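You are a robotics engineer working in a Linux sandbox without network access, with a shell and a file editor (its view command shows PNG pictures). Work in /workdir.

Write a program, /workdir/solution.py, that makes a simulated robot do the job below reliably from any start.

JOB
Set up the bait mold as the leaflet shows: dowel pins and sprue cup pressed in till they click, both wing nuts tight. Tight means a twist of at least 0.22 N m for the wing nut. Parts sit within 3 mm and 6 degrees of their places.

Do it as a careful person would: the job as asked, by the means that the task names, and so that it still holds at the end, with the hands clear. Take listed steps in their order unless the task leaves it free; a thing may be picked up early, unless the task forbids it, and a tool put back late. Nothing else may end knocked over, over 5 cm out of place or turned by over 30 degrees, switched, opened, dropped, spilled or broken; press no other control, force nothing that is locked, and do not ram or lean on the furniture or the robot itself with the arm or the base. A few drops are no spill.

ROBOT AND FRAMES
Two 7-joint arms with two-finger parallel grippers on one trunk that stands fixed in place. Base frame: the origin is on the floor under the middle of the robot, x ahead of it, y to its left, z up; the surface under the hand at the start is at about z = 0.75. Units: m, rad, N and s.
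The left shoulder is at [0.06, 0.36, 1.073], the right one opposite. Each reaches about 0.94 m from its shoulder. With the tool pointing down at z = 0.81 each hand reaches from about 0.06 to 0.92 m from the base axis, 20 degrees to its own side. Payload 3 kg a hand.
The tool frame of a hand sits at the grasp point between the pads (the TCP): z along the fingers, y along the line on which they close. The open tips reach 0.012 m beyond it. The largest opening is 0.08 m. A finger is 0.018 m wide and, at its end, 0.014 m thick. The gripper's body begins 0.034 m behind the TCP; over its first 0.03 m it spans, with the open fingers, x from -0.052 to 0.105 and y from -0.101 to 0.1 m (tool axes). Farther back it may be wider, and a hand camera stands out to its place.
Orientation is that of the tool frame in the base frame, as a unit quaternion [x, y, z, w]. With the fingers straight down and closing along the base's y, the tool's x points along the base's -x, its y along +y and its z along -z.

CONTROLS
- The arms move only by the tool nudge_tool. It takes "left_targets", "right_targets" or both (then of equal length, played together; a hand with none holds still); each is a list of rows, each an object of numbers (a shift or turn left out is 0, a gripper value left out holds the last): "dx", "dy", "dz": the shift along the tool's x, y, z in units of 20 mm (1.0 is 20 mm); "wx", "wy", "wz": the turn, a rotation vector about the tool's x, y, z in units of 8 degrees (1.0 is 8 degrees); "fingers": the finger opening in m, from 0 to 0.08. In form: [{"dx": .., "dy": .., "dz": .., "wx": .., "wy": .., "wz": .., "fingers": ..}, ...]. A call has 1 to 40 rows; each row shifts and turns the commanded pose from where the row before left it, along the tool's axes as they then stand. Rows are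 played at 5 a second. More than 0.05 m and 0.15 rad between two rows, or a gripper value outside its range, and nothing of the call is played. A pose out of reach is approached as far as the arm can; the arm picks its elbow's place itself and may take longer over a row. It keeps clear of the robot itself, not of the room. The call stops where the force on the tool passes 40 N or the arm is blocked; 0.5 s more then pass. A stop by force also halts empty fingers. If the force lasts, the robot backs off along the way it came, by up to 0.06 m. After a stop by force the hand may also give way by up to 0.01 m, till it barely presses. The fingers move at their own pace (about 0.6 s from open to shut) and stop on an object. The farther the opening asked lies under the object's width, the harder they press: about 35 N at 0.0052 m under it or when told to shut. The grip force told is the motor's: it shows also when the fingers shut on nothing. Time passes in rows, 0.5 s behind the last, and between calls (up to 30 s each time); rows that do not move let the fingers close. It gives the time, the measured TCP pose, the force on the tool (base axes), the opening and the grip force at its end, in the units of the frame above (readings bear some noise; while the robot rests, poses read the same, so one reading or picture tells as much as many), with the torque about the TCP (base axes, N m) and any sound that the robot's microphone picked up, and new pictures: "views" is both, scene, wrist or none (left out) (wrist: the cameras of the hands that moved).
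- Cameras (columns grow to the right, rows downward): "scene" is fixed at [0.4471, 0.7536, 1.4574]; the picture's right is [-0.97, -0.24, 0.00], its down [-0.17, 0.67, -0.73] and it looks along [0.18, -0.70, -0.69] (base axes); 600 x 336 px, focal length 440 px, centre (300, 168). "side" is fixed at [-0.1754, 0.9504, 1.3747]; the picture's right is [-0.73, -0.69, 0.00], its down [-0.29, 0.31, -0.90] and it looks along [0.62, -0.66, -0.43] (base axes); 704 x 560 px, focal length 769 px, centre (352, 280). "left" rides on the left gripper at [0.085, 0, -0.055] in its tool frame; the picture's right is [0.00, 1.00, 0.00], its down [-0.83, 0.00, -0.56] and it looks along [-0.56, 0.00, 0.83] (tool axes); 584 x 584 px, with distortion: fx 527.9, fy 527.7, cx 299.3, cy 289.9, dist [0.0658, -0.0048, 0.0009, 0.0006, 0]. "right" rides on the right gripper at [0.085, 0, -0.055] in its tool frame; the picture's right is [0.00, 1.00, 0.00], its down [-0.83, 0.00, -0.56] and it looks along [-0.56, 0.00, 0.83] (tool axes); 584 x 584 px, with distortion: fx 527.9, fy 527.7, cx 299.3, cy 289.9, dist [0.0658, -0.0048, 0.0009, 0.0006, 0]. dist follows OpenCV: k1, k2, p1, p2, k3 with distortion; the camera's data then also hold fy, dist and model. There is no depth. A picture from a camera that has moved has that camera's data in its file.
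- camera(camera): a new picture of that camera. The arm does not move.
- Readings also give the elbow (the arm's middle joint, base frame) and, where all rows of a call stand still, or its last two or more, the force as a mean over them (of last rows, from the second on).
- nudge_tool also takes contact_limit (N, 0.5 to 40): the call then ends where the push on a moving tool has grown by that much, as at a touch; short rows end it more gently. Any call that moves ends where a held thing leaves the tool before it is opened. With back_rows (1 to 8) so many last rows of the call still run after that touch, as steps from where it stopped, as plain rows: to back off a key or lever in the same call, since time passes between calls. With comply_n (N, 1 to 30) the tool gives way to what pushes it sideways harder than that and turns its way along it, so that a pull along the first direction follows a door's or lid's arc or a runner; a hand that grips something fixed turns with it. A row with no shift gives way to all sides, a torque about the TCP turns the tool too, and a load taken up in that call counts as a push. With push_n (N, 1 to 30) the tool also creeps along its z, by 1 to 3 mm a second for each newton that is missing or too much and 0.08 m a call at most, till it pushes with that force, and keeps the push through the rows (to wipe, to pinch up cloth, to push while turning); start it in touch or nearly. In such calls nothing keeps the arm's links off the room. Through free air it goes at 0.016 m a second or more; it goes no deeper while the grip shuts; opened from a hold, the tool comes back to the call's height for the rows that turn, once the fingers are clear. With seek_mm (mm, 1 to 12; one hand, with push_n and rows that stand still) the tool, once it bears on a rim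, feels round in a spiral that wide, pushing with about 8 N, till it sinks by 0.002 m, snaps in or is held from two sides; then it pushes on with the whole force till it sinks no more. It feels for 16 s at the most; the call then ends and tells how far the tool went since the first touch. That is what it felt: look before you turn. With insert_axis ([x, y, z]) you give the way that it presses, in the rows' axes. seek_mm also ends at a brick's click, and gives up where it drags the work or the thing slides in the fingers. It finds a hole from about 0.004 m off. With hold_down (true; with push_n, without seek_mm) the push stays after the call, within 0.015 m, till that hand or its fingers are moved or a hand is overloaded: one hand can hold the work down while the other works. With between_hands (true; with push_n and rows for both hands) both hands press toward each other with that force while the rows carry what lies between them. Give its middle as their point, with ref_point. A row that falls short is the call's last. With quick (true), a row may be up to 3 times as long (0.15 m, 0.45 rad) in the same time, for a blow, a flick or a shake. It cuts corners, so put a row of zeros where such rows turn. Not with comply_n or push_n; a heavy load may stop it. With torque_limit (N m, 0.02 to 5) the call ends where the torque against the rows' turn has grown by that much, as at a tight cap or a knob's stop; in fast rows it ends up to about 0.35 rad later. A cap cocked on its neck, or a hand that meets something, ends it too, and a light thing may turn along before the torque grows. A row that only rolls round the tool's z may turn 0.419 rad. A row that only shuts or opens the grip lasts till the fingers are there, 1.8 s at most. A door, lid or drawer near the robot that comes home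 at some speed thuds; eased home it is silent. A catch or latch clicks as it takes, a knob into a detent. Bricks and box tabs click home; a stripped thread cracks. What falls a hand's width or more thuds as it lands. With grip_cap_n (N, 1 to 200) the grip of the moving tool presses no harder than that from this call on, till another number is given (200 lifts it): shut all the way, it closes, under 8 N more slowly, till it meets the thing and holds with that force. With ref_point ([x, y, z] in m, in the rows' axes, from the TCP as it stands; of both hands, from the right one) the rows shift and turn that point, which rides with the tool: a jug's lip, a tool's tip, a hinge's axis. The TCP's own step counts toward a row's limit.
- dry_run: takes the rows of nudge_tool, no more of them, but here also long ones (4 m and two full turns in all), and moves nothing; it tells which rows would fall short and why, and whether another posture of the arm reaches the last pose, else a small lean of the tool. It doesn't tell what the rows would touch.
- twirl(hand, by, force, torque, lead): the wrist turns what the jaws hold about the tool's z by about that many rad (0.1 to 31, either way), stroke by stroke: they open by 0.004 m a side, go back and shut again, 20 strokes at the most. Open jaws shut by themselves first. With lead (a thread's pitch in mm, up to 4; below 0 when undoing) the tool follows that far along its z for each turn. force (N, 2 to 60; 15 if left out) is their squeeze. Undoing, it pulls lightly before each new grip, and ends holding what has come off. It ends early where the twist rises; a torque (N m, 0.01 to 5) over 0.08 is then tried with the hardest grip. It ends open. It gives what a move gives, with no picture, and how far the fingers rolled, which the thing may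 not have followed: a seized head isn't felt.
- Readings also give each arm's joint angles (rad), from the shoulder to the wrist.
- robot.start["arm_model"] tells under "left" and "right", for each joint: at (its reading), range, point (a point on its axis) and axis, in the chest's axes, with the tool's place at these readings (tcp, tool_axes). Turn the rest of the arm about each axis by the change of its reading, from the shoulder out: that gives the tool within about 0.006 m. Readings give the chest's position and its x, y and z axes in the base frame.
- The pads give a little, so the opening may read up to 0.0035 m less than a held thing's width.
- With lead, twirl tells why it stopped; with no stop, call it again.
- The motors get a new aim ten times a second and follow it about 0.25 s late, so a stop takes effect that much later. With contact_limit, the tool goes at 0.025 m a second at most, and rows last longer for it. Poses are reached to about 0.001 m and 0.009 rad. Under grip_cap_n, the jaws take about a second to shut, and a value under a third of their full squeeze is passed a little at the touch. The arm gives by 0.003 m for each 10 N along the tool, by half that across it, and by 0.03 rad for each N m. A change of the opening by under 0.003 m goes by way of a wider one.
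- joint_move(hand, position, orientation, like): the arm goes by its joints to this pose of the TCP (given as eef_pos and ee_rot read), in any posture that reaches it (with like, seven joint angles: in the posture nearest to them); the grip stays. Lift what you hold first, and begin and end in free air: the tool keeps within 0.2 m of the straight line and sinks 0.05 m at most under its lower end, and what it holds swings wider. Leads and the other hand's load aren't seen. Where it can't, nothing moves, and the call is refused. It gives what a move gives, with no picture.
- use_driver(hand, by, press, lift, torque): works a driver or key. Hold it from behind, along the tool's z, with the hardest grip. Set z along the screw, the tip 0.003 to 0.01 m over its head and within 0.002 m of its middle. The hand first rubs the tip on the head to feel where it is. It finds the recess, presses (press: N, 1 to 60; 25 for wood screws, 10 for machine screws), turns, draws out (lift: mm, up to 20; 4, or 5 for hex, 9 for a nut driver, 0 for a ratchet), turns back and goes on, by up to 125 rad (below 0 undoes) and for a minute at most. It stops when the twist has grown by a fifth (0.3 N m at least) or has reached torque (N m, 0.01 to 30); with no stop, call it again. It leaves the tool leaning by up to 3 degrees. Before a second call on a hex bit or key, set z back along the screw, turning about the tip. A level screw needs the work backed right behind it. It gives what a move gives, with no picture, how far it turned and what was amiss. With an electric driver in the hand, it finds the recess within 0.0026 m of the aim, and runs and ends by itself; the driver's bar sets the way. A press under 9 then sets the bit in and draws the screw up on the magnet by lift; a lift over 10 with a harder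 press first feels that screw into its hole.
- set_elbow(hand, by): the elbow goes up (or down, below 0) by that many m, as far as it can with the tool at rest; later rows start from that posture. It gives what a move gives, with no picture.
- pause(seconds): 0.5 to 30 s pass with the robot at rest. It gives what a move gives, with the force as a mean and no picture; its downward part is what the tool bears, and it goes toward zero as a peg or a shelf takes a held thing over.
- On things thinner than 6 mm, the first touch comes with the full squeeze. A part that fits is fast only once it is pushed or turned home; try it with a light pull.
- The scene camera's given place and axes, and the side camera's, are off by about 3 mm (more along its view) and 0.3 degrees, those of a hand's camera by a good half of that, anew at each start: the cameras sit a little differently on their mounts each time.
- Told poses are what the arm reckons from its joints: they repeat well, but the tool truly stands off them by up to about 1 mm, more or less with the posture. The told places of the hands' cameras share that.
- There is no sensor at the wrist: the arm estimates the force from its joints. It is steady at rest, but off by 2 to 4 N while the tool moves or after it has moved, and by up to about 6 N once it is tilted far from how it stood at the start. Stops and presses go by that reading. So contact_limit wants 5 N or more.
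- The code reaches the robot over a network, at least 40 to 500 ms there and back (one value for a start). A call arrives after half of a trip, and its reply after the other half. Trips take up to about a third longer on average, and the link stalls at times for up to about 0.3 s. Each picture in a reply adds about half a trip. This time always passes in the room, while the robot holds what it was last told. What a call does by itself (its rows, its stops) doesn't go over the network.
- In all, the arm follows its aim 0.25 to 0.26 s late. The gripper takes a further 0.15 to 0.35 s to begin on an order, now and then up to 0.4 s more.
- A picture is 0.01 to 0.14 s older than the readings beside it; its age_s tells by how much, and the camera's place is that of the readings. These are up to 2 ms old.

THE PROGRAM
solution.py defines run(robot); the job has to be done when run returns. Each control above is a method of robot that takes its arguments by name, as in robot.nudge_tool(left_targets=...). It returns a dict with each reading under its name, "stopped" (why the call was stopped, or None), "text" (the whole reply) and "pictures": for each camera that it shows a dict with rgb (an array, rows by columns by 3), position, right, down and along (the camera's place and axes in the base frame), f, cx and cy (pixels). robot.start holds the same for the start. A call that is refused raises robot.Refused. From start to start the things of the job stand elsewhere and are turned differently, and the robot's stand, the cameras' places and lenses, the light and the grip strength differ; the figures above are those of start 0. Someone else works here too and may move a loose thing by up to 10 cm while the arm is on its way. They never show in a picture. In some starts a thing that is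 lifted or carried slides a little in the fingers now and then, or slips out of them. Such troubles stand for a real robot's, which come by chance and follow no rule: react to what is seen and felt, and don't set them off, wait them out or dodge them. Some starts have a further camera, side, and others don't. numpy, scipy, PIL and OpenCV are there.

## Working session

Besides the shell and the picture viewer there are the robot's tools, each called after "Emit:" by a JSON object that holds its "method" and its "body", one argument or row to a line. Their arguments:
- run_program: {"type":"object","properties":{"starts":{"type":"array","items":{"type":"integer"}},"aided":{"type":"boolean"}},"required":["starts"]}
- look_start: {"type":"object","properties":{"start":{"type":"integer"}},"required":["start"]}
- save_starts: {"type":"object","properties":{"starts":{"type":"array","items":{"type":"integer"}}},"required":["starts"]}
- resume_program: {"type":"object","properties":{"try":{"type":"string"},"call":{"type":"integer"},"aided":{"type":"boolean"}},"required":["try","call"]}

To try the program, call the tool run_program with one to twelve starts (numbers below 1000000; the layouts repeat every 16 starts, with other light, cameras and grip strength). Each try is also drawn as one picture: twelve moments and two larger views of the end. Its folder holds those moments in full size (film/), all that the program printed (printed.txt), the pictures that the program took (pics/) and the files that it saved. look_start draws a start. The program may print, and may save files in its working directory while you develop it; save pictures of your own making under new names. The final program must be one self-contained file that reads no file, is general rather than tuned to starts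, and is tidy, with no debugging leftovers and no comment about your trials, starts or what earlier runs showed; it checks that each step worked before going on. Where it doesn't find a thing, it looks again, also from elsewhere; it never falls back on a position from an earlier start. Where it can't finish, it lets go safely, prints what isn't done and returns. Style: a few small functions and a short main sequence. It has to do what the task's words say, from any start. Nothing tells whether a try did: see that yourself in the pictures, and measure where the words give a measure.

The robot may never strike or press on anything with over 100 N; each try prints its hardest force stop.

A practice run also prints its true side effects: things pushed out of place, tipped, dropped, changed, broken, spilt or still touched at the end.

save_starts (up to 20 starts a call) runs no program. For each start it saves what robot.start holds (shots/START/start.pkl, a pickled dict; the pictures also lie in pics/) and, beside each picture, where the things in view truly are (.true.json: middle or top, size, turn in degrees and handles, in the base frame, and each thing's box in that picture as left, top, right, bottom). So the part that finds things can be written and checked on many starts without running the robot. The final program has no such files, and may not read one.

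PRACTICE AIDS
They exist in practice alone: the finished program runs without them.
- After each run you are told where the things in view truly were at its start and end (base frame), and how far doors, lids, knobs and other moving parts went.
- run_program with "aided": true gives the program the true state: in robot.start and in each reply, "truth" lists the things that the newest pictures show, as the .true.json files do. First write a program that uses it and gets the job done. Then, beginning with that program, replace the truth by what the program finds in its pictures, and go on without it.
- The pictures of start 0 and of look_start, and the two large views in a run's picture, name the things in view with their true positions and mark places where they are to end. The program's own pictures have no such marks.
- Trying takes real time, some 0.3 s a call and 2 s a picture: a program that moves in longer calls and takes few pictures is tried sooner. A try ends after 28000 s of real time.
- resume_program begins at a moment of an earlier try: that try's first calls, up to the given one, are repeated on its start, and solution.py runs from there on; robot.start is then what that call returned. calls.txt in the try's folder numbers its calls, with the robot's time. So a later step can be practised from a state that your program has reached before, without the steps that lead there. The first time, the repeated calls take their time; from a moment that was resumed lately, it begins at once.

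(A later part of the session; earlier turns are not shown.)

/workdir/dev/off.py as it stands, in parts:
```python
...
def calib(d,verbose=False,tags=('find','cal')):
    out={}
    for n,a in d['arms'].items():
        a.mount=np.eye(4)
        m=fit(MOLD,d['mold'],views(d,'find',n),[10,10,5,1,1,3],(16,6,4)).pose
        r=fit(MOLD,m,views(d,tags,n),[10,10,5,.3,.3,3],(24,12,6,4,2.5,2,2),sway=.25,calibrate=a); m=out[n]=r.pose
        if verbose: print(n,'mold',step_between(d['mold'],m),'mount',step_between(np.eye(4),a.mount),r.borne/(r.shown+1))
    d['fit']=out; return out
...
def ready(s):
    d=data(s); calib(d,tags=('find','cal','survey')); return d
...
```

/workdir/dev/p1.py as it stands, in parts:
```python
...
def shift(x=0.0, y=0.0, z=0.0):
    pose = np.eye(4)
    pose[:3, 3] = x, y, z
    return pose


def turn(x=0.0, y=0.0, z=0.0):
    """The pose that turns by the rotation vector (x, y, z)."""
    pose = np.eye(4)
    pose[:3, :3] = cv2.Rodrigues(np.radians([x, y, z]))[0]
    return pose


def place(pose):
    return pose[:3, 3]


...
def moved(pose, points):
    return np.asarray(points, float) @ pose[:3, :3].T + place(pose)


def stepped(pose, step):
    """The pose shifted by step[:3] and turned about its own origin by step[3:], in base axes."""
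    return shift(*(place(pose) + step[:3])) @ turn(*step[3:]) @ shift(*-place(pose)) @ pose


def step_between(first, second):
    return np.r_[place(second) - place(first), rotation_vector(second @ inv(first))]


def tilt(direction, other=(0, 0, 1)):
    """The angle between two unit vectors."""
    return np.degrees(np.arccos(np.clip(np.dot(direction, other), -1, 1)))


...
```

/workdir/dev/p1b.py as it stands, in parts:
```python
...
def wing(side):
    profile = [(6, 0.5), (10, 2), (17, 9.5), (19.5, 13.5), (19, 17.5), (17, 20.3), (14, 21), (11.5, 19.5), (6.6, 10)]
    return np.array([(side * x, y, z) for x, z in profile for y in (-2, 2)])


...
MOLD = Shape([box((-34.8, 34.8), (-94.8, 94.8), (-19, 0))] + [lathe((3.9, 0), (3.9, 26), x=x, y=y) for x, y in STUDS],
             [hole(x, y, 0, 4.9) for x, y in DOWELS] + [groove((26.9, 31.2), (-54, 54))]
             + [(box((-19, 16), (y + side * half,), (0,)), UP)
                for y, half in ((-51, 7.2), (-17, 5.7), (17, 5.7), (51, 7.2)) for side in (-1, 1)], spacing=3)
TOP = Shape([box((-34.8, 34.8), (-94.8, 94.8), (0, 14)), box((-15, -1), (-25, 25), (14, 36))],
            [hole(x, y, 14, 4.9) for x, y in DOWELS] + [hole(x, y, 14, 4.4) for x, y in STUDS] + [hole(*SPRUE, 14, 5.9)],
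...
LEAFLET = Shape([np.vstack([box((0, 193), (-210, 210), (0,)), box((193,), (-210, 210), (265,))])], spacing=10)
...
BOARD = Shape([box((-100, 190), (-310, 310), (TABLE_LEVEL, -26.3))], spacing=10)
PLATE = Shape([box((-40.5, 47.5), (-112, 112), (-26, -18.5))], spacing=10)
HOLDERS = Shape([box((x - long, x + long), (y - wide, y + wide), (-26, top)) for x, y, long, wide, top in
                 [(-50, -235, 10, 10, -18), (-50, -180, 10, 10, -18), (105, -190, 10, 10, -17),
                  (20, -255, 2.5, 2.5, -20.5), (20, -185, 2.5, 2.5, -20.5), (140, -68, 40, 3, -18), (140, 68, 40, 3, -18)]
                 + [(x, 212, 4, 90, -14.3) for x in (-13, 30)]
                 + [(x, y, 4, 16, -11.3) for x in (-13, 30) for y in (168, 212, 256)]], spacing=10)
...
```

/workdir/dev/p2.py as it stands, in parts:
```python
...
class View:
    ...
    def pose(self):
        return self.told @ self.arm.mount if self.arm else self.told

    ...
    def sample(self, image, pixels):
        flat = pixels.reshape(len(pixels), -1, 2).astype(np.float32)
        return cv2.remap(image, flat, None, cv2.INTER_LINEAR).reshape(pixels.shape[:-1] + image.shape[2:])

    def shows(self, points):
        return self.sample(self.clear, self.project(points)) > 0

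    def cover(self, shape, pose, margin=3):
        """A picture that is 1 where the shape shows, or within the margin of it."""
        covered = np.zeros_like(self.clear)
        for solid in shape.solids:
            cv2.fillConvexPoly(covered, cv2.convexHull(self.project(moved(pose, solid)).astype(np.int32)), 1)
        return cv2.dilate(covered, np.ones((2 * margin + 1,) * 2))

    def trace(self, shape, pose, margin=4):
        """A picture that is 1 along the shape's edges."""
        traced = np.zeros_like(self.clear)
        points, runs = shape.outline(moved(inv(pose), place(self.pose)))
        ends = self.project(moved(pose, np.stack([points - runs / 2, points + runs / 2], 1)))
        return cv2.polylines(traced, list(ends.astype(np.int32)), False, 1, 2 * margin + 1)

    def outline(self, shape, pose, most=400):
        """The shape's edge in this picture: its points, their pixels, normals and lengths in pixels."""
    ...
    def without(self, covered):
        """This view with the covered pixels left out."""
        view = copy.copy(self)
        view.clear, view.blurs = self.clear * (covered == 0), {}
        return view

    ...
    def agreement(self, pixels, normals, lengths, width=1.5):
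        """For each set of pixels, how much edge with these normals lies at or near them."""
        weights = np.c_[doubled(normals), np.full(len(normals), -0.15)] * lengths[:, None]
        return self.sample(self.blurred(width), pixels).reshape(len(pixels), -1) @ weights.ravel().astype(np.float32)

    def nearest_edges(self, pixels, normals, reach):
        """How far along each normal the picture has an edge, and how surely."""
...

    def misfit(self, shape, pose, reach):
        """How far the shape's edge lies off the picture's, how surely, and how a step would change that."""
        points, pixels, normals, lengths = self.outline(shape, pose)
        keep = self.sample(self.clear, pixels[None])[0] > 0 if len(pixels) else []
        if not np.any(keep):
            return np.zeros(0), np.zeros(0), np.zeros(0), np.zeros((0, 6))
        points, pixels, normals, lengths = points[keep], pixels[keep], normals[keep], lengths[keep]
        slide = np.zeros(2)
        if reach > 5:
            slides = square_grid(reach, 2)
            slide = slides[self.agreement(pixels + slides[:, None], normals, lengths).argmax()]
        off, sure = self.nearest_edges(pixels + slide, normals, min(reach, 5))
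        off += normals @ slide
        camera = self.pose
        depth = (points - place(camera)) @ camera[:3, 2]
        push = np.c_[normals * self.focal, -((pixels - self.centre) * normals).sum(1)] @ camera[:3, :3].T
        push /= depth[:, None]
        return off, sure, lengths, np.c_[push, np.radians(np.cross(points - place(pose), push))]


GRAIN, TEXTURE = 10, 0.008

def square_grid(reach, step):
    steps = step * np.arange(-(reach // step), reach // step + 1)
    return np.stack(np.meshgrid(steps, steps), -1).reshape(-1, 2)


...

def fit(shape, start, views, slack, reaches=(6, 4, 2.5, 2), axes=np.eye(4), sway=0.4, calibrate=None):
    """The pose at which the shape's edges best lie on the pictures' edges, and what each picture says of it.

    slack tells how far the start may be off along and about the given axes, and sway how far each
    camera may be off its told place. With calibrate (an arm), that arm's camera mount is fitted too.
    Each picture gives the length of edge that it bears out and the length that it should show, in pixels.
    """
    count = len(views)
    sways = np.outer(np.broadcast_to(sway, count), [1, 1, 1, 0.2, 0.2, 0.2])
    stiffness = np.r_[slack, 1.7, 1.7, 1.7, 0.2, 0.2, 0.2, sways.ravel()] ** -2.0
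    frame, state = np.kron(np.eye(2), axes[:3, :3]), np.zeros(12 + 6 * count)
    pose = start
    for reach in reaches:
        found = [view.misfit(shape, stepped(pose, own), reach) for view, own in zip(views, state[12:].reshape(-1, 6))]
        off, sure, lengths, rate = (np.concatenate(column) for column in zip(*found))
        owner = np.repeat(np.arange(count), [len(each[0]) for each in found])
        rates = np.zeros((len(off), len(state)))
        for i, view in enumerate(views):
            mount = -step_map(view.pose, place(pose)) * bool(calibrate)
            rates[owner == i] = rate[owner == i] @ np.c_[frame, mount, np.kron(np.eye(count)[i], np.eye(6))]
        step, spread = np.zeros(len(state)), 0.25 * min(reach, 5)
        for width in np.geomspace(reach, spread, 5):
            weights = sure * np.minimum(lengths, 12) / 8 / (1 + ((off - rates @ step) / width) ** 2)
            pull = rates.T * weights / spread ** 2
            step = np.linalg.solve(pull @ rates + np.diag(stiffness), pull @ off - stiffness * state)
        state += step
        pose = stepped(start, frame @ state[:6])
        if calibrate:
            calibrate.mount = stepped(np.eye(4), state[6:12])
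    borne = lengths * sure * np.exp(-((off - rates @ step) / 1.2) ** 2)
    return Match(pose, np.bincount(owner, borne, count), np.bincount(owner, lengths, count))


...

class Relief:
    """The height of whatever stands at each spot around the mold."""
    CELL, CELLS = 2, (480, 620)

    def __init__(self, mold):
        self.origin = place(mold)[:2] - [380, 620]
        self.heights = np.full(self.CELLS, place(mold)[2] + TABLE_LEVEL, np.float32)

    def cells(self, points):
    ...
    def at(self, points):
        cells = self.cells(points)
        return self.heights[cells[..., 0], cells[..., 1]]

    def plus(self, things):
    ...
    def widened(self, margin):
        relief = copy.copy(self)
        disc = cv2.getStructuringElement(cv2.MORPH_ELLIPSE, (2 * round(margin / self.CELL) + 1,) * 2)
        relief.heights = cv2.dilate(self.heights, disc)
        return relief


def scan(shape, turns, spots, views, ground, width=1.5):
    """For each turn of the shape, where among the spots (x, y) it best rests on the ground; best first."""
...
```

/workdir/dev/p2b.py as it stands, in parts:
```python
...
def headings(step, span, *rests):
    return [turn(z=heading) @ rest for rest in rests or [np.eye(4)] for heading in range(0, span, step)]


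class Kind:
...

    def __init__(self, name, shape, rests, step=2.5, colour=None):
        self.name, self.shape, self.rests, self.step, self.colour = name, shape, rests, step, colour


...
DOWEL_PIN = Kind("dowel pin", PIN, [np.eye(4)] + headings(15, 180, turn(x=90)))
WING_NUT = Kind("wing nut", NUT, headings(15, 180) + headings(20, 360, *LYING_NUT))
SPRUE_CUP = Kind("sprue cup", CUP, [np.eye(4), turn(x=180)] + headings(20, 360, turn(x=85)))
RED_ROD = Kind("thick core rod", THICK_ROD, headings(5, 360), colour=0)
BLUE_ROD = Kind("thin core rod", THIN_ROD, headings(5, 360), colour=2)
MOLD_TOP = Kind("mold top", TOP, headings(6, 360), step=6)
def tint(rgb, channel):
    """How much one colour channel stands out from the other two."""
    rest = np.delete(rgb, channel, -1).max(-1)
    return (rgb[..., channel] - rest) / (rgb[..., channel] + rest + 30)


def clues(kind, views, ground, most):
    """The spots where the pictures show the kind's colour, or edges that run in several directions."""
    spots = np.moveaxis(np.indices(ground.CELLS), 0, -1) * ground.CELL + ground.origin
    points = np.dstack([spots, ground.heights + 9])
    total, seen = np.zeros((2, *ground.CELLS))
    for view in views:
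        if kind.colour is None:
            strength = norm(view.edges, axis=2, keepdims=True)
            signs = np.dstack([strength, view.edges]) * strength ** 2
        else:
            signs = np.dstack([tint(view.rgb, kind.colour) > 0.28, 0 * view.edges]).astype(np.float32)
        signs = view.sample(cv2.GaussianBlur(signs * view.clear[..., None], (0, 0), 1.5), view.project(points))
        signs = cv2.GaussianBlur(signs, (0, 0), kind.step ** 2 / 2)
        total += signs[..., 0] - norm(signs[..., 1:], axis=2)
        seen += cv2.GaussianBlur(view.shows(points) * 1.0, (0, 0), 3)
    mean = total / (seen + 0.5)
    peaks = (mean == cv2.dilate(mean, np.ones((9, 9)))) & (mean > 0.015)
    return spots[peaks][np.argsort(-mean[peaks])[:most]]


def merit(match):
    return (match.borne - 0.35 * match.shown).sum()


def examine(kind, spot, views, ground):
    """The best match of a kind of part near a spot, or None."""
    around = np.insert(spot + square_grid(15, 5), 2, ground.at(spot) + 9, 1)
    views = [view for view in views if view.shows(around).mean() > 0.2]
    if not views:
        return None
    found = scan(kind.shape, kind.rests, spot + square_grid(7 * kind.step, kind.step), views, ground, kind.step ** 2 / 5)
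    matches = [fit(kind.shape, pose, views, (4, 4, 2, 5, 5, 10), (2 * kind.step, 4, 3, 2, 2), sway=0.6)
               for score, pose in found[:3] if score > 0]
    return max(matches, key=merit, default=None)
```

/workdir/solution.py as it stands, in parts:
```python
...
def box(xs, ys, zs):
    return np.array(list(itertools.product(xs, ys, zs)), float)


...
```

View /workdir/v/a.png

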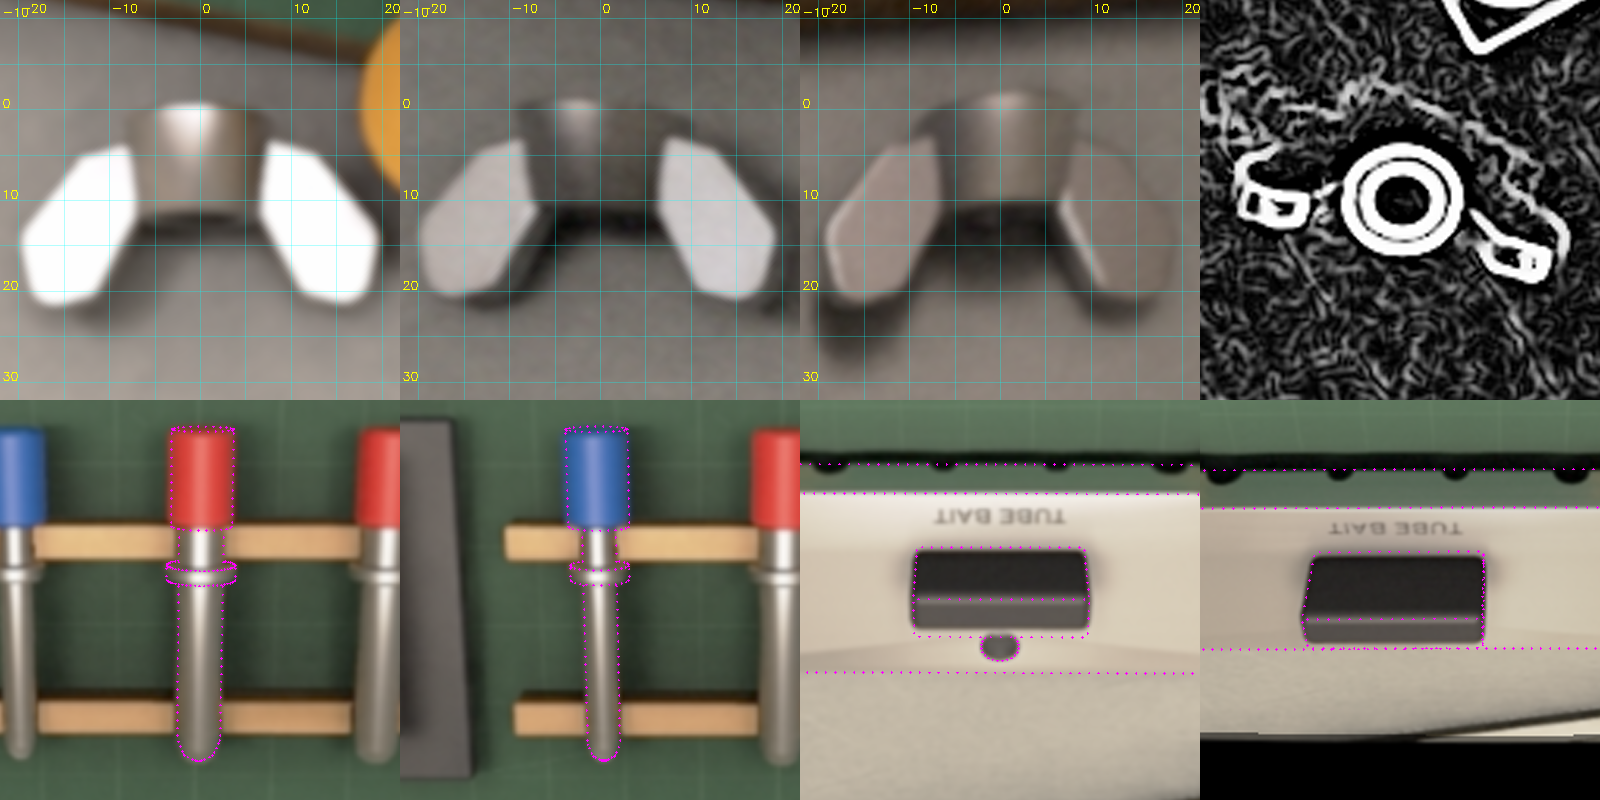

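```bash
cd /workdir && python3 - <<'E'
s=open('dev/p1b.py').read()
a=s.index('    profile = [(6, 0.5)'); b=s.index('    return np.array([(side * x')
s=s[:a]+"    profile = [(7.7, 3.5), (12.3, 4.6), (18.6, 12), (19.4, 14.5), (18.5, 19), (16.5, 21), (11.5, 20), (6.5, 10.8)]\n"+s[b:]
s=s.replace("box((-15, -1), (-25, 25), (14, 36))","box((-14.5, -1.8), (-24.8, 24.8), (14, 35.3))")
open('dev/p1b.py','w').write(s)
s=open('dev/p2b.py').read()
s=s.replace("kind.step ** 2 / 2)","3)").replace("def clues(kind, views, ground, most):","def clues(colour, views, ground):").replace("if kind.colour is None:\n            strength","if colour is None:\n            strength").replace("tint(view.rgb, kind.colour)","tint(view.rgb, colour)").replace("[:most]]","[:30]]").replace("show the kind's colour","show a colour")
s=s.replace("(mean > 0.015)","(mean > 0.012)")
a=s.index('def merit(')
s=s[:a]+'''def merit(match):
    return (match.borne - 0.25 * match.shown).sum()


def views_of(spot, views, ground):
    around = np.insert(spot + square_grid(15, 5), 2, ground.at(spot) + 9, 1)
    return [view for view in views if view.shows(around).mean() > 0.2]


def refit(kind, starts, views):
    matches = [fit(kind.shape, start, views, (4, 4, 2, 6, 6, 10), (2 * kind.step, 4, 3, 2, 2), sway=0.5) for start in starts]
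    return max(matches, key=merit)


def examine(kind, spot, views, ground):
    """The best match of a kind of part near a spot."""
    found = scan(kind.shape, kind.rests, spot + square_grid(7 * kind.step, kind.step), views, ground, kind.step ** 2 / 5)
    return refit(kind, [pose for _, pose in found[:3]], views)


def second_thoughts(kind, match, views):
    """The match, or a better one in which the part leans or points the other way."""
    leans = [turn(z=180)] if kind is MOLD_TOP else [turn(*lean) for lean in square_grid(14, 14)]
    return refit(kind, [match.pose] + [match.pose @ lean for lean in leans], views)


def search(wanted, views, ground):
    """Finds as many as it can of the wanted kinds of part (a Counter); gives (kind, pose) pairs."""
    found = []
    for kinds in ((RED_ROD,), (BLUE_ROD,), (MOLD_TOP,), (WING_NUT, SPRUE_CUP, DOWEL_PIN)):
        if not any(wanted[kind] for kind in kinds):
            continue
        spots = [(spot, views_of(spot, views, ground)) for spot in clues(kinds[0].colour, views, ground)]
        guesses = [(kind, examine(kind, spot, near, ground)) for spot, near in spots if near for kind in kinds]
        for kind, guess in sorted(guesses, key=lambda each: -merit(each[1])):
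            near = views_of(place(guess.pose)[:2], views, ground)
            if merit(guess) < 20 or not near or sum(kind is other for other, _ in found) >= wanted[kind]:
                continue
            if merit(refit(kind, [guess.pose], near)) > 0.5 * merit(guess):
                match = second_thoughts(kind, guess, near)
                found.append((kind, match))
                views = [view.without(view.cover(kind.shape, match.pose)) for view in views]
    return found


'''
open('dev/p2b.py','w').write(s)
E
cat > dev/t3.py <<'E'
exec(open('dev/off.py').read())
cv2.setNumThreads(1)
for s in map(int,sys.argv[1:]):
    d=ready(s); m=stepped(d['fit']['right'],step_between(d['fit']['right'],d['fit']['left'])/2); V=views(d,('find','survey'))
    ground=Relief(m); best=[]; t=time.time()
    for x in (240,320):
        for y in range(-240,241,80): best+=scan(LEAFLET,[turn(z=a) for a in range(-30,31,3)],place(m)[:2]+[x,y]+square_grid(40,8),V,ground,5)[:1]
    leaf=fit(LEAFLET,max(best,key=lambda b:b[0])[1],V,[20,20,1,.2,.2,5],(12,8,5,3),sway=1).pose
    known=[(MOLD,m),(PLATE,m),(HOLDERS,m),(LEAFLET,leaf)]; ground=ground.plus(known[:3]+[(BOARD,m)])
    W=[v.without(sum(v.cover(*k,2) for k in known)+v.trace(BOARD,m,3)) for v in V]
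    F=search(collections.Counter({RED_ROD:2,BLUE_ROD:2,MOLD_TOP:1,WING_NUT:3,SPRUE_CUP:2,DOWEL_PIN:3}),W,ground); out=[]
    for k,r in F:
        c=moved(r.pose,(k.shape.corners.min(0)+k.shape.corners.max(0))/2)
        tr=min([t for t in d['truth'] if 'centre' in t and 'board' not in t['name']],key=lambda t:norm(np.array(t['centre'])*1000-c)); e=c-np.array(tr['centre'])*1000
        dt=abs(tilt(r.pose[:3,2])-tr['tilt']) if 'rod' not in k.name else 0; yaw=np.degrees(np.arctan2(r.pose[1,0],r.pose[0,0]))
        dy=(yaw-tr['yaw']-90+180)%360-180 if k is MOLD_TOP else (yaw-tr['yaw']+90)%180-90 if k is WING_NUT else 0
        ok=tr['name']==k.name and norm(e)<4 and dt<8 and abs(dy)<6
        out.append('%s %.0f/%.2f'%(k.name[-3:],merit(r),r.share)+('' if ok else ' [BAD %s at %s dt%.0f dy%.0f]'%(np.round(e),np.round(c-place(m)),dt,dy)))
    print(s,'%.0fs'%(time.time()-t),len(F),'; '.join(out),flush=True)
E
export OMP_NUM_THREADS=1 OPENBLAS_NUM_THREADS=1; python3 dev/t3.py 0 1 2 3 4 5 6 7 > /tmp/a & python3 dev/t3.py 8 9 10 11 12 13 14 15 > /tmp/b; wait; cat /tmp/a /tmp/b
```

```text
0 30s 13 rod 143/0.47; rod 93/0.39; rod 191/0.39; rod 103/0.42 [BAD [ 2.  2. -5.] at [  2. 279. -14.] dt0 dy0]; top 3119/0.79; nut 258/0.58; pin 243/0.56; cup 205/0.67; nut 183/0.56; pin 208/0.65; cup 63/0.51 [BAD [ -92. -278.   -3.] at [-204. -483.  -27.] dt89 dy0]; pin 59/0.75 [BAD [ 38. -88. -15.] at [ 41. -89. -14.] dt76 dy0]; nut 49/0.90 [BAD [118. 193. -27.] at [247. 277. -28.] dt91 dy-77]
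1 29s 13 rod 112/0.42; rod 108/0.42; rod 94/0.32; rod 64/0.36; top 2852/0.69; nut 708/0.63; cup 494/0.84; nut 504/0.52; pin 122/0.72; pin 116/0.55; cup 97/0.48 [BAD [-82.   4.   3.] at [-203.   52.  -26.] dt9 dy0]; nut 50/0.43 [BAD [-25. -88. -15.] at [115. -88. -15.] dt97 dy41]; pin 72/0.74 [BAD [-30.  84. -23.] at [110.  84. -23.] dt91 dy0]
2 29s 13 rod 189/0.54; rod 180/0.52; rod 175/0.38; rod 108/0.43; top 2879/0.70; cup 647/0.81; nut 538/0.56; nut 165/0.52; pin 129/0.73; pin 106/0.71; cup 98/0.46 [BAD [-205.   14.  -18.] at [-205.  248.  -27.] dt90 dy0]; pin 60/0.90 [BAD [-31.  81. -22.] at [109.  81. -21.] dt87 dy0]; nut 48/0.91 [BAD [ -42.  214. -126.] at [317. 265. -28.] dt99 dy-75]
3 27s 12 rod 172/0.51; rod 156/0.49; rod 129/0.47; rod 121/0.34; top 1017/0.65; cup 459/0.75; pin 295/0.73; nut 195/0.49; pin 179/0.61; nut 124/0.36; pin 25/0.88 [BAD [33. 13. -7.] at [ 241. -133.  -31.] dt90 dy0]; nut 32/0.36 [BAD [-155. -195.  -17.] at [-235. -495.  -31.] dt112 dy-7]
4 27s 13 rod 66/0.35; rod 55/0.33; rod 73/0.30; rod 51/0.33; top 2376/0.65; nut 333/0.63; pin 296/0.62; cup 229/0.66; nut 207/0.49; pin 148/0.67; pin 115/0.69 [BAD [-27.  82. -21.] at [134. 129. -23.] dt87 dy0]; nut 57/0.36 [BAD [ 22. -11.  -2.] at [ 22. 135. -11.] dt119 dy2]; cup 30/0.44 [BAD [ -57. -248.    2.] at [-186. -527.  -27.] dt9 dy0]
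5 30s 13 rod 59/0.34; rod 53/0.33; rod 93/0.32; rod 54/0.35; top 2691/0.70; nut 454/0.48; pin 337/0.70; cup 264/0.70; pin 226/0.61; nut 118/0.40; pin 79/0.92 [BAD [-23. -74. -21.] at [126. -52. -21.] dt90 dy0]; cup 49/0.51 [BAD [ 41. -36.  -1.] at [112. 105. -15.] dt70 dy0]; nut 45/0.99 [BAD [ -39.  218. -125.] at [315. 335. -28.] dt102 dy-67]
6 28s 13 rod 181/0.52; rod 178/0.52; rod 243/0.43; rod 130/0.46; top 2876/0.71; cup 460/0.80 [BAD [ 2. -1. -2.] at [-132.   -3.  -22.] dt9 dy0]; nut 393/0.59; nut 414/0.61; pin 227/0.72; pin 93/0.47; pin 85/0.87 [BAD [-32. -82. -22.] at [108. -82. -20.] dt90 dy0]; cup 44/0.50 [BAD [ -52. -373.   -3.] at [-195. -526.  -27.] dt89 dy0]; nut 27/0.30 [BAD [-17.  95. -17.] at [122.  94. -16.] dt108 dy-90]
7 28s 12 rod 208/0.57; rod 203/0.56; rod 258/0.44; rod 149/0.50; top 3124/0.74; nut 242/0.50; nut 225/0.50; pin 125/0.43; pin 103/0.58; pin 52/0.83 [BAD [-31.  79. -22.] at [109.  80. -22.] dt105 dy0]; cup 36/0.69 [BAD [-27. -85. -19.] at [114. -85. -19.] dt96 dy0]; cup 23/0.31 [BAD [ 7. -1. -4.] at [ 184. -184.  -16.] dt88 dy0]
8 28s 13 rod 144/0.46; rod 118/0.43; rod 161/0.38 [BAD [ 2.  2. -7.] at [  1. 147. -16.] dt0 dy0]; rod 96/0.42; top 1231/0.65; cup 472/0.70; nut 414/0.55; pin 239/0.69; nut 197/0.44; pin 139/0.60; nut 39/0.35 [BAD [ 24. -12.  -4.] at [ 23. 134. -13.] dt119 dy0]; pin 25/0.79 [BAD [ 84. -23.  -2.] at [ 295. -180.  -31.] dt24 dy0]; cup 44/0.50 [BAD [-300. -243.  -20.] at [-196. -525.  -27.] dt90 dy0]
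9 29s 13 rod 165/0.50; rod 149/0.48; rod 160/0.36; rod 59/0.36; top 2791/0.68; nut 529/0.53; cup 490/0.72; pin 240/0.67; nut 177/0.62; pin 155/0.68; nut 76/0.54 [BAD [41. 59. -4.] at [114. -88. -16.] dt104 dy-14]; pin 65/0.67 [BAD [-30.  87. -24.] at [110.  86. -23.] dt71 dy0]; cup 35/0.80 [BAD [-39. -77.  10.] at [-35. -77.  10.] dt85 dy0]
10 28s 13 rod 224/0.59; rod 207/0.56; rod 215/0.41; rod 151/0.52; top 3186/0.72; nut 424/0.56; cup 275/0.74; nut 191/0.55; pin 138/0.64; pin 129/0.74; pin 103/0.78 [BAD [ 68.  33. -23.] at [ 71.  34. -22.] dt87 dy0]; cup 38/0.47 [BAD [ -46. -294.   -2.] at [-193. -524.  -27.] dt90 dy0]; nut 35/0.64 [BAD [ 131. -190.  -27.] at [242. -80. -29.] dt92 dy47]
11 27s 13 rod 178/0.52; rod 156/0.49; rod 114/0.34; rod 113/0.44; top 1961/0.68; cup 410/0.74; pin 314/0.71; nut 238/0.54; pin 200/0.71 [BAD [-3. -0.  3.] at [196. -88. -21.] dt1 dy0]; nut 405/0.57; pin 48/0.56 [BAD [ 42. -47.  -6.] at [ 42. 100. -16.] dt90 dy0]; nut 35/0.81 [BAD [ 111. -150.   -5.] at [ 311. -239.  -29.] dt93 dy-44]; cup 28/0.54 [BAD [ 95.   3. -19.] at [246. 162. -23.] dt79 dy0]
12 29s 13 rod 227/0.59; rod 208/0.55; rod 379/0.52; rod 179/0.54; top 2532/0.77; cup 419/0.65; nut 325/0.48 [BAD [-0. -0.  3.] at [-114.  -45.  -21.] dt1 dy-18]; pin 269/0.65 [BAD [ 0. -1.  4.] at [-124.   67.  -20.] dt0 dy0]; pin 176/0.72; nut 83/0.44; pin 52/0.80 [BAD [-31. -83. -16.] at [135.   4. -22.] dt88 dy0]; cup 44/0.52 [BAD [ -73. -371.   -4.] at [-194. -522.  -27.] dt90 dy0]; nut 28/0.55 [BAD [264.  81. -16.] at [264. 359. -27.] dt86 dy-67]
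13 29s 13 rod 98/0.40; rod 93/0.39; rod 145/0.35; rod 72/0.37; top 3234/0.77; cup 484/0.75; nut 471/0.56; nut 319/0.58; pin 272/0.62; pin 124/0.64; pin 104/0.64 [BAD [-12.  83. -22.] at [108. 143. -22.] dt89 dy0]; nut 67/0.57 [BAD [ 113. -184.  -25.] at [ 233. -124.  -25.] dt84 dy80]; cup 85/0.46 [BAD [-73. -74.  -3.] at [-204. -104.  -28.] dt90 dy0]
14 25s 13 rod 190/0.53; rod 177/0.52; rod 200/0.40; rod 127/0.47; top 2863/0.70; cup 495/0.87; nut 455/0.47; pin 245/0.66; pin 214/0.63; nut 91/0.42; pin 48/0.77 [BAD [-30.  83. -23.] at [110.  84. -23.] dt99 dy0]; nut 44/0.87 [BAD [-127.  152.    1.] at [ 183. -537.  -27.] dt84 dy-25]; cup 23/0.77 [BAD [  69. -185.    0.] at [ 138. -519.  -24.] dt81 dy0]
15 29s 13 rod 241/0.62; rod 226/0.60; rod 396/0.54; rod 201/0.60; top 2633/0.71; nut 440/0.56; nut 311/0.48; cup 297/0.79; pin 151/0.68; pin 107/0.78; pin 75/0.67 [BAD [-39. -75. -19.] at [118.  35. -22.] dt79 dy0]; nut 34/0.43 [BAD [-37. -85. -12.] at [120.  25. -14.] dt85 dy37]; cup 46/0.45 [BAD [-164.  -54.  -15.] at [-204. -338.  -27.] dt90 dy0]
```

```bash
cd /workdir && python3 - <<'E'
s=open('dev/p2.py').read()
a=s.index('    def misfit('); b=s.index('GRAIN, TEXTURE =')
s=s[:a]+'''    def misfit(self, shape, pose, reach):
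        """For each piece of the shape's edge: how far it lies off the picture's, how surely, its length,
        its normal, whether it is in sight, and how a step of the pose would move it."""
        points, pixels, normals, lengths = self.outline(shape, pose)
        slide = np.zeros(2)
        if reach > 5:
            slides = square_grid(reach, 2)
            slide = slides[self.agreement(pixels + slides[:, None], normals, lengths).argmax()]
        off, sure = self.nearest_edges(pixels + slide, normals, min(reach, 5))
        clear = self.sample(self.clear, pixels + slide)
        camera = self.pose
        depth = (points - place(camera)) @ camera[:3, 2]
        push = np.c_[normals * self.focal, -((pixels - self.centre) * normals).sum(1)] @ camera[:3, :3].T
        push /= np.maximum(depth, 5)[:, None]
        rate = np.c_[push, np.radians(np.cross(points - place(pose), push))]
        return off + normals @ slide, sure * clear, lengths, normals, clear, rate


'''+s[b:]
s=s.replace("off, sure, lengths, rate = (np.concatenate","off, sure, lengths, normals, clear, rate = (np.concatenate")
a=s.index('    borne = lengths * sure'); b=s.index('class Relief')
s=s[:a]+'''    borne = sure * np.exp(-((off - rates @ step) / 1.2) ** 2)
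    evidence = lengths * (borne - np.where(clear, 0.2, 0.07))
    weak, strong = np.transpose([np.linalg.eigvalsh((normals.T * evidence * (owner == i)) @ normals) for i in range(count)])
    merit = 2 * np.where(weak > 0, np.sqrt(abs(weak * strong)), weak).sum()
    return Match(pose, merit, borne @ lengths / max(clear @ lengths, 1))


'''+s[b:]
s=s.replace("def fit(shape, start",'''# merit: the length of edge, in pixels, that the pictures bear out beyond chance and in all directions
# share: the part of the edge in sight that they bear out
Match = collections.namedtuple("Match", "pose merit share")


def fit(shape, start''')
s=s.replace(", and what each picture says of it.",".").replace("    Each picture gives the length of edge that it bears out and the length that it should show, in pixels.\n","")
open('dev/p2.py','w').write(s)
s=open('dev/p2b.py').read()
a=s.index('def merit(')
s=s[:a]+'''def best(matches):
    return max(matches, key=lambda match: match.merit)


def views_of(spot, views, ground):
    around = np.insert(spot + square_grid(15, 5), 2, ground.at(spot) + 9, 1)
    return [view for view in views if view.shows(around).mean() > 0.2]


def examine(kind, spot, views, ground):
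    """The best match of a kind of part that rests near a spot."""
    found = scan(kind.shape, kind.rests, spot + square_grid(7 * kind.step, kind.step), views, ground, kind.step ** 2 / 5)
    return best(fit(kind.shape, pose, views, kind.slack, (2 * kind.step, 4, 3, 2, 2)) for _, pose in found[:3])


def second_thoughts(kind, match, views, ground):
    """The match, or a better one in which the part points the other way or leans on something."""
    if kind is MOLD_TOP:
        return best([match, fit(kind.shape, match.pose @ turn(z=180), views, kind.slack)])
    spot = place(match.pose)
    if np.ptp(ground.widened(4).at(moved(match.pose, kind.shape.points))) < 2 and ground.at(spot) > spot[2] - 20 and False:
        return match
    if np.ptp(ground.at(moved(match.pose, kind.shape.points)[:, None, :2] + square_grid(4, 4))) < 2:
        return match
    turned = shift(*-spot) @ match.pose
    leans = [turn(*lean) @ turn(z=heading) @ turned for lean in square_grid(24, 12) for heading in (-12, 0, 12)]
    found = scan(kind.shape, leans, spot[:2] + square_grid(7.5, 1.5), views, ground)
    leaning = best(fit(kind.shape, pose, views, (4, 4, 1, 3, 3, 10), (5, 4, 3, 2, 2)) for _, pose in found[:5])
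    return leaning if leaning.merit > 1.15 * match.merit + 15 else match


def search(wanted, views, ground):
    """Finds as many as it can of the wanted kinds of part (a Counter); gives (kind, pose) pairs."""
    found = []
    for kinds in ((RED_ROD,), (BLUE_ROD,), (MOLD_TOP,), (WING_NUT, SPRUE_CUP, DOWEL_PIN)):
        if not any(wanted[kind] for kind in kinds):
            continue
        spots = [(spot, views_of(spot, views, ground)) for spot in clues(kinds[0].colour, views, ground)]
        guesses = [(kind, examine(kind, spot, near, ground)) for spot, near in spots if near for kind in kinds]
        for kind, guess in sorted(guesses, key=lambda each: -each[1].merit):
            near = views_of(place(guess.pose)[:2], views, ground)
            if guess.merit < 10 or not near or sum(kind is other for other, _ in found) >= wanted[kind]:
                continue
            if fit(kind.shape, guess.pose, near, kind.slack, (2,)).merit > 0.6 * guess.merit:
                match = second_thoughts(kind, guess, near, ground)
                found.append((kind, match))
                views = [view.without(view.cover(kind.shape, match.pose, int(kind.step) + 1)) for view in views]
    return found


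'''
s=s.replace("""    if np.ptp(ground.widened(4).at(moved(match.pose, kind.shape.points))) < 2 and ground.at(spot) > spot[2] - 20 and False:
        return match
""","")
s=s.replace("def __init__(self, name, shape, rests, step=2.5, colour=None):\n        self.name, self.shape, self.rests, self.step, self.colour = name, shape, rests, step, colour",
"def __init__(self, name, shape, rests, step=2.5, slack=(4, 4, 0.3, 0.7, 0.7, 10), colour=None):\n        self.name, self.shape, self.rests, self.step, self.slack, self.colour = name, shape, rests, step, slack, colour")
s=s.replace("headings(5, 360), colour=","headings(5, 360), slack=(4, 4, 0.7, 1, 1, 5), colour=").replace("step=6)","step=6, slack=(6, 6, 3, 4, 4, 5))")
open('dev/p2b.py','w').write(s)
s=open('dev/t3.py').read().replace("merit(r)","r.merit"); open('dev/t3.py','w').write(s)
s=open('dev/off.py').read().replace("r.borne/(r.shown+1)","r.share"); open('dev/off.py','w').write(s)
E
cat > dev/both.sh <<'E'
export OMP_NUM_THREADS=1 OPENBLAS_NUM_THREADS=1; python3 $1 0 1 2 3 4 5 6 7 > /tmp/a 2>&1 & python3 $1 8 9 10 11 12 13 14 15 > /tmp/b 2>&1; wait; cat /tmp/a /tmp/b
E
bash dev/both.sh dev/t3.py
```

```text
Traceback (most recent call last):
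  File "/workdir/dev/t3.py", line 11, in <module>
    F=search(collections.Counter({RED_ROD:2,BLUE_ROD:2,MOLD_TOP:1,WING_NUT:3,SPRUE_CUP:2,DOWEL_PIN:3}),W,ground); out=[]
  File "<string>", line 85, in search
  File "<string>", line 61, in examine
TypeError: 'list' object is not callable
Traceback (most recent call last):
  File "/workdir/dev/t3.py", line 11, in <module>
    F=search(collections.Counter({RED_ROD:2,BLUE_ROD:2,MOLD_TOP:1,WING_NUT:3,SPRUE_CUP:2,DOWEL_PIN:3}),W,ground); out=[]
  File "<string>", line 85, in search
  File "<string>", line 61, in examine
TypeError: 'list' object is not callable
```

```bash
cd /workdir; ls; ls dev; wc -l dev/*.py
```

```text
dev
last.sh
mont.py
pics
runs
shots
solution.py
start0
tab.py
v
base0.py
base1.py
both.sh
cal.pkl
cal9.npy
cal9.py
e1.py
e2.py
e3.py
e4.py
e5.py
e6.py
e7.py
geo.py
m2.py
off.py
p1.py
p1b.py
p2.py
p2b.py
p3.py
t1.py
t2.py
t3.py
t4.py
x1.py
   46 dev/base0.py
   41 dev/base1.py
   30 dev/cal9.py
   18 dev/e1.py
   29 dev/e2.py
   42 dev/e3.py
   24 dev/e4.py
   20 dev/e5.py
   16 dev/e6.py
   13 dev/e7.py
   47 dev/geo.py
   17 dev/m2.py
   42 dev/off.py
  120 dev/p1.py
   58 dev/p1b.py
  233 dev/p2.py
   96 dev/p2b.py
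  116 dev/p3.py
    8 dev/t1.py
   14 dev/t2.py
   19 dev/t3.py
   22 dev/t4.py
   34 dev/x1.py
 1105 total
```

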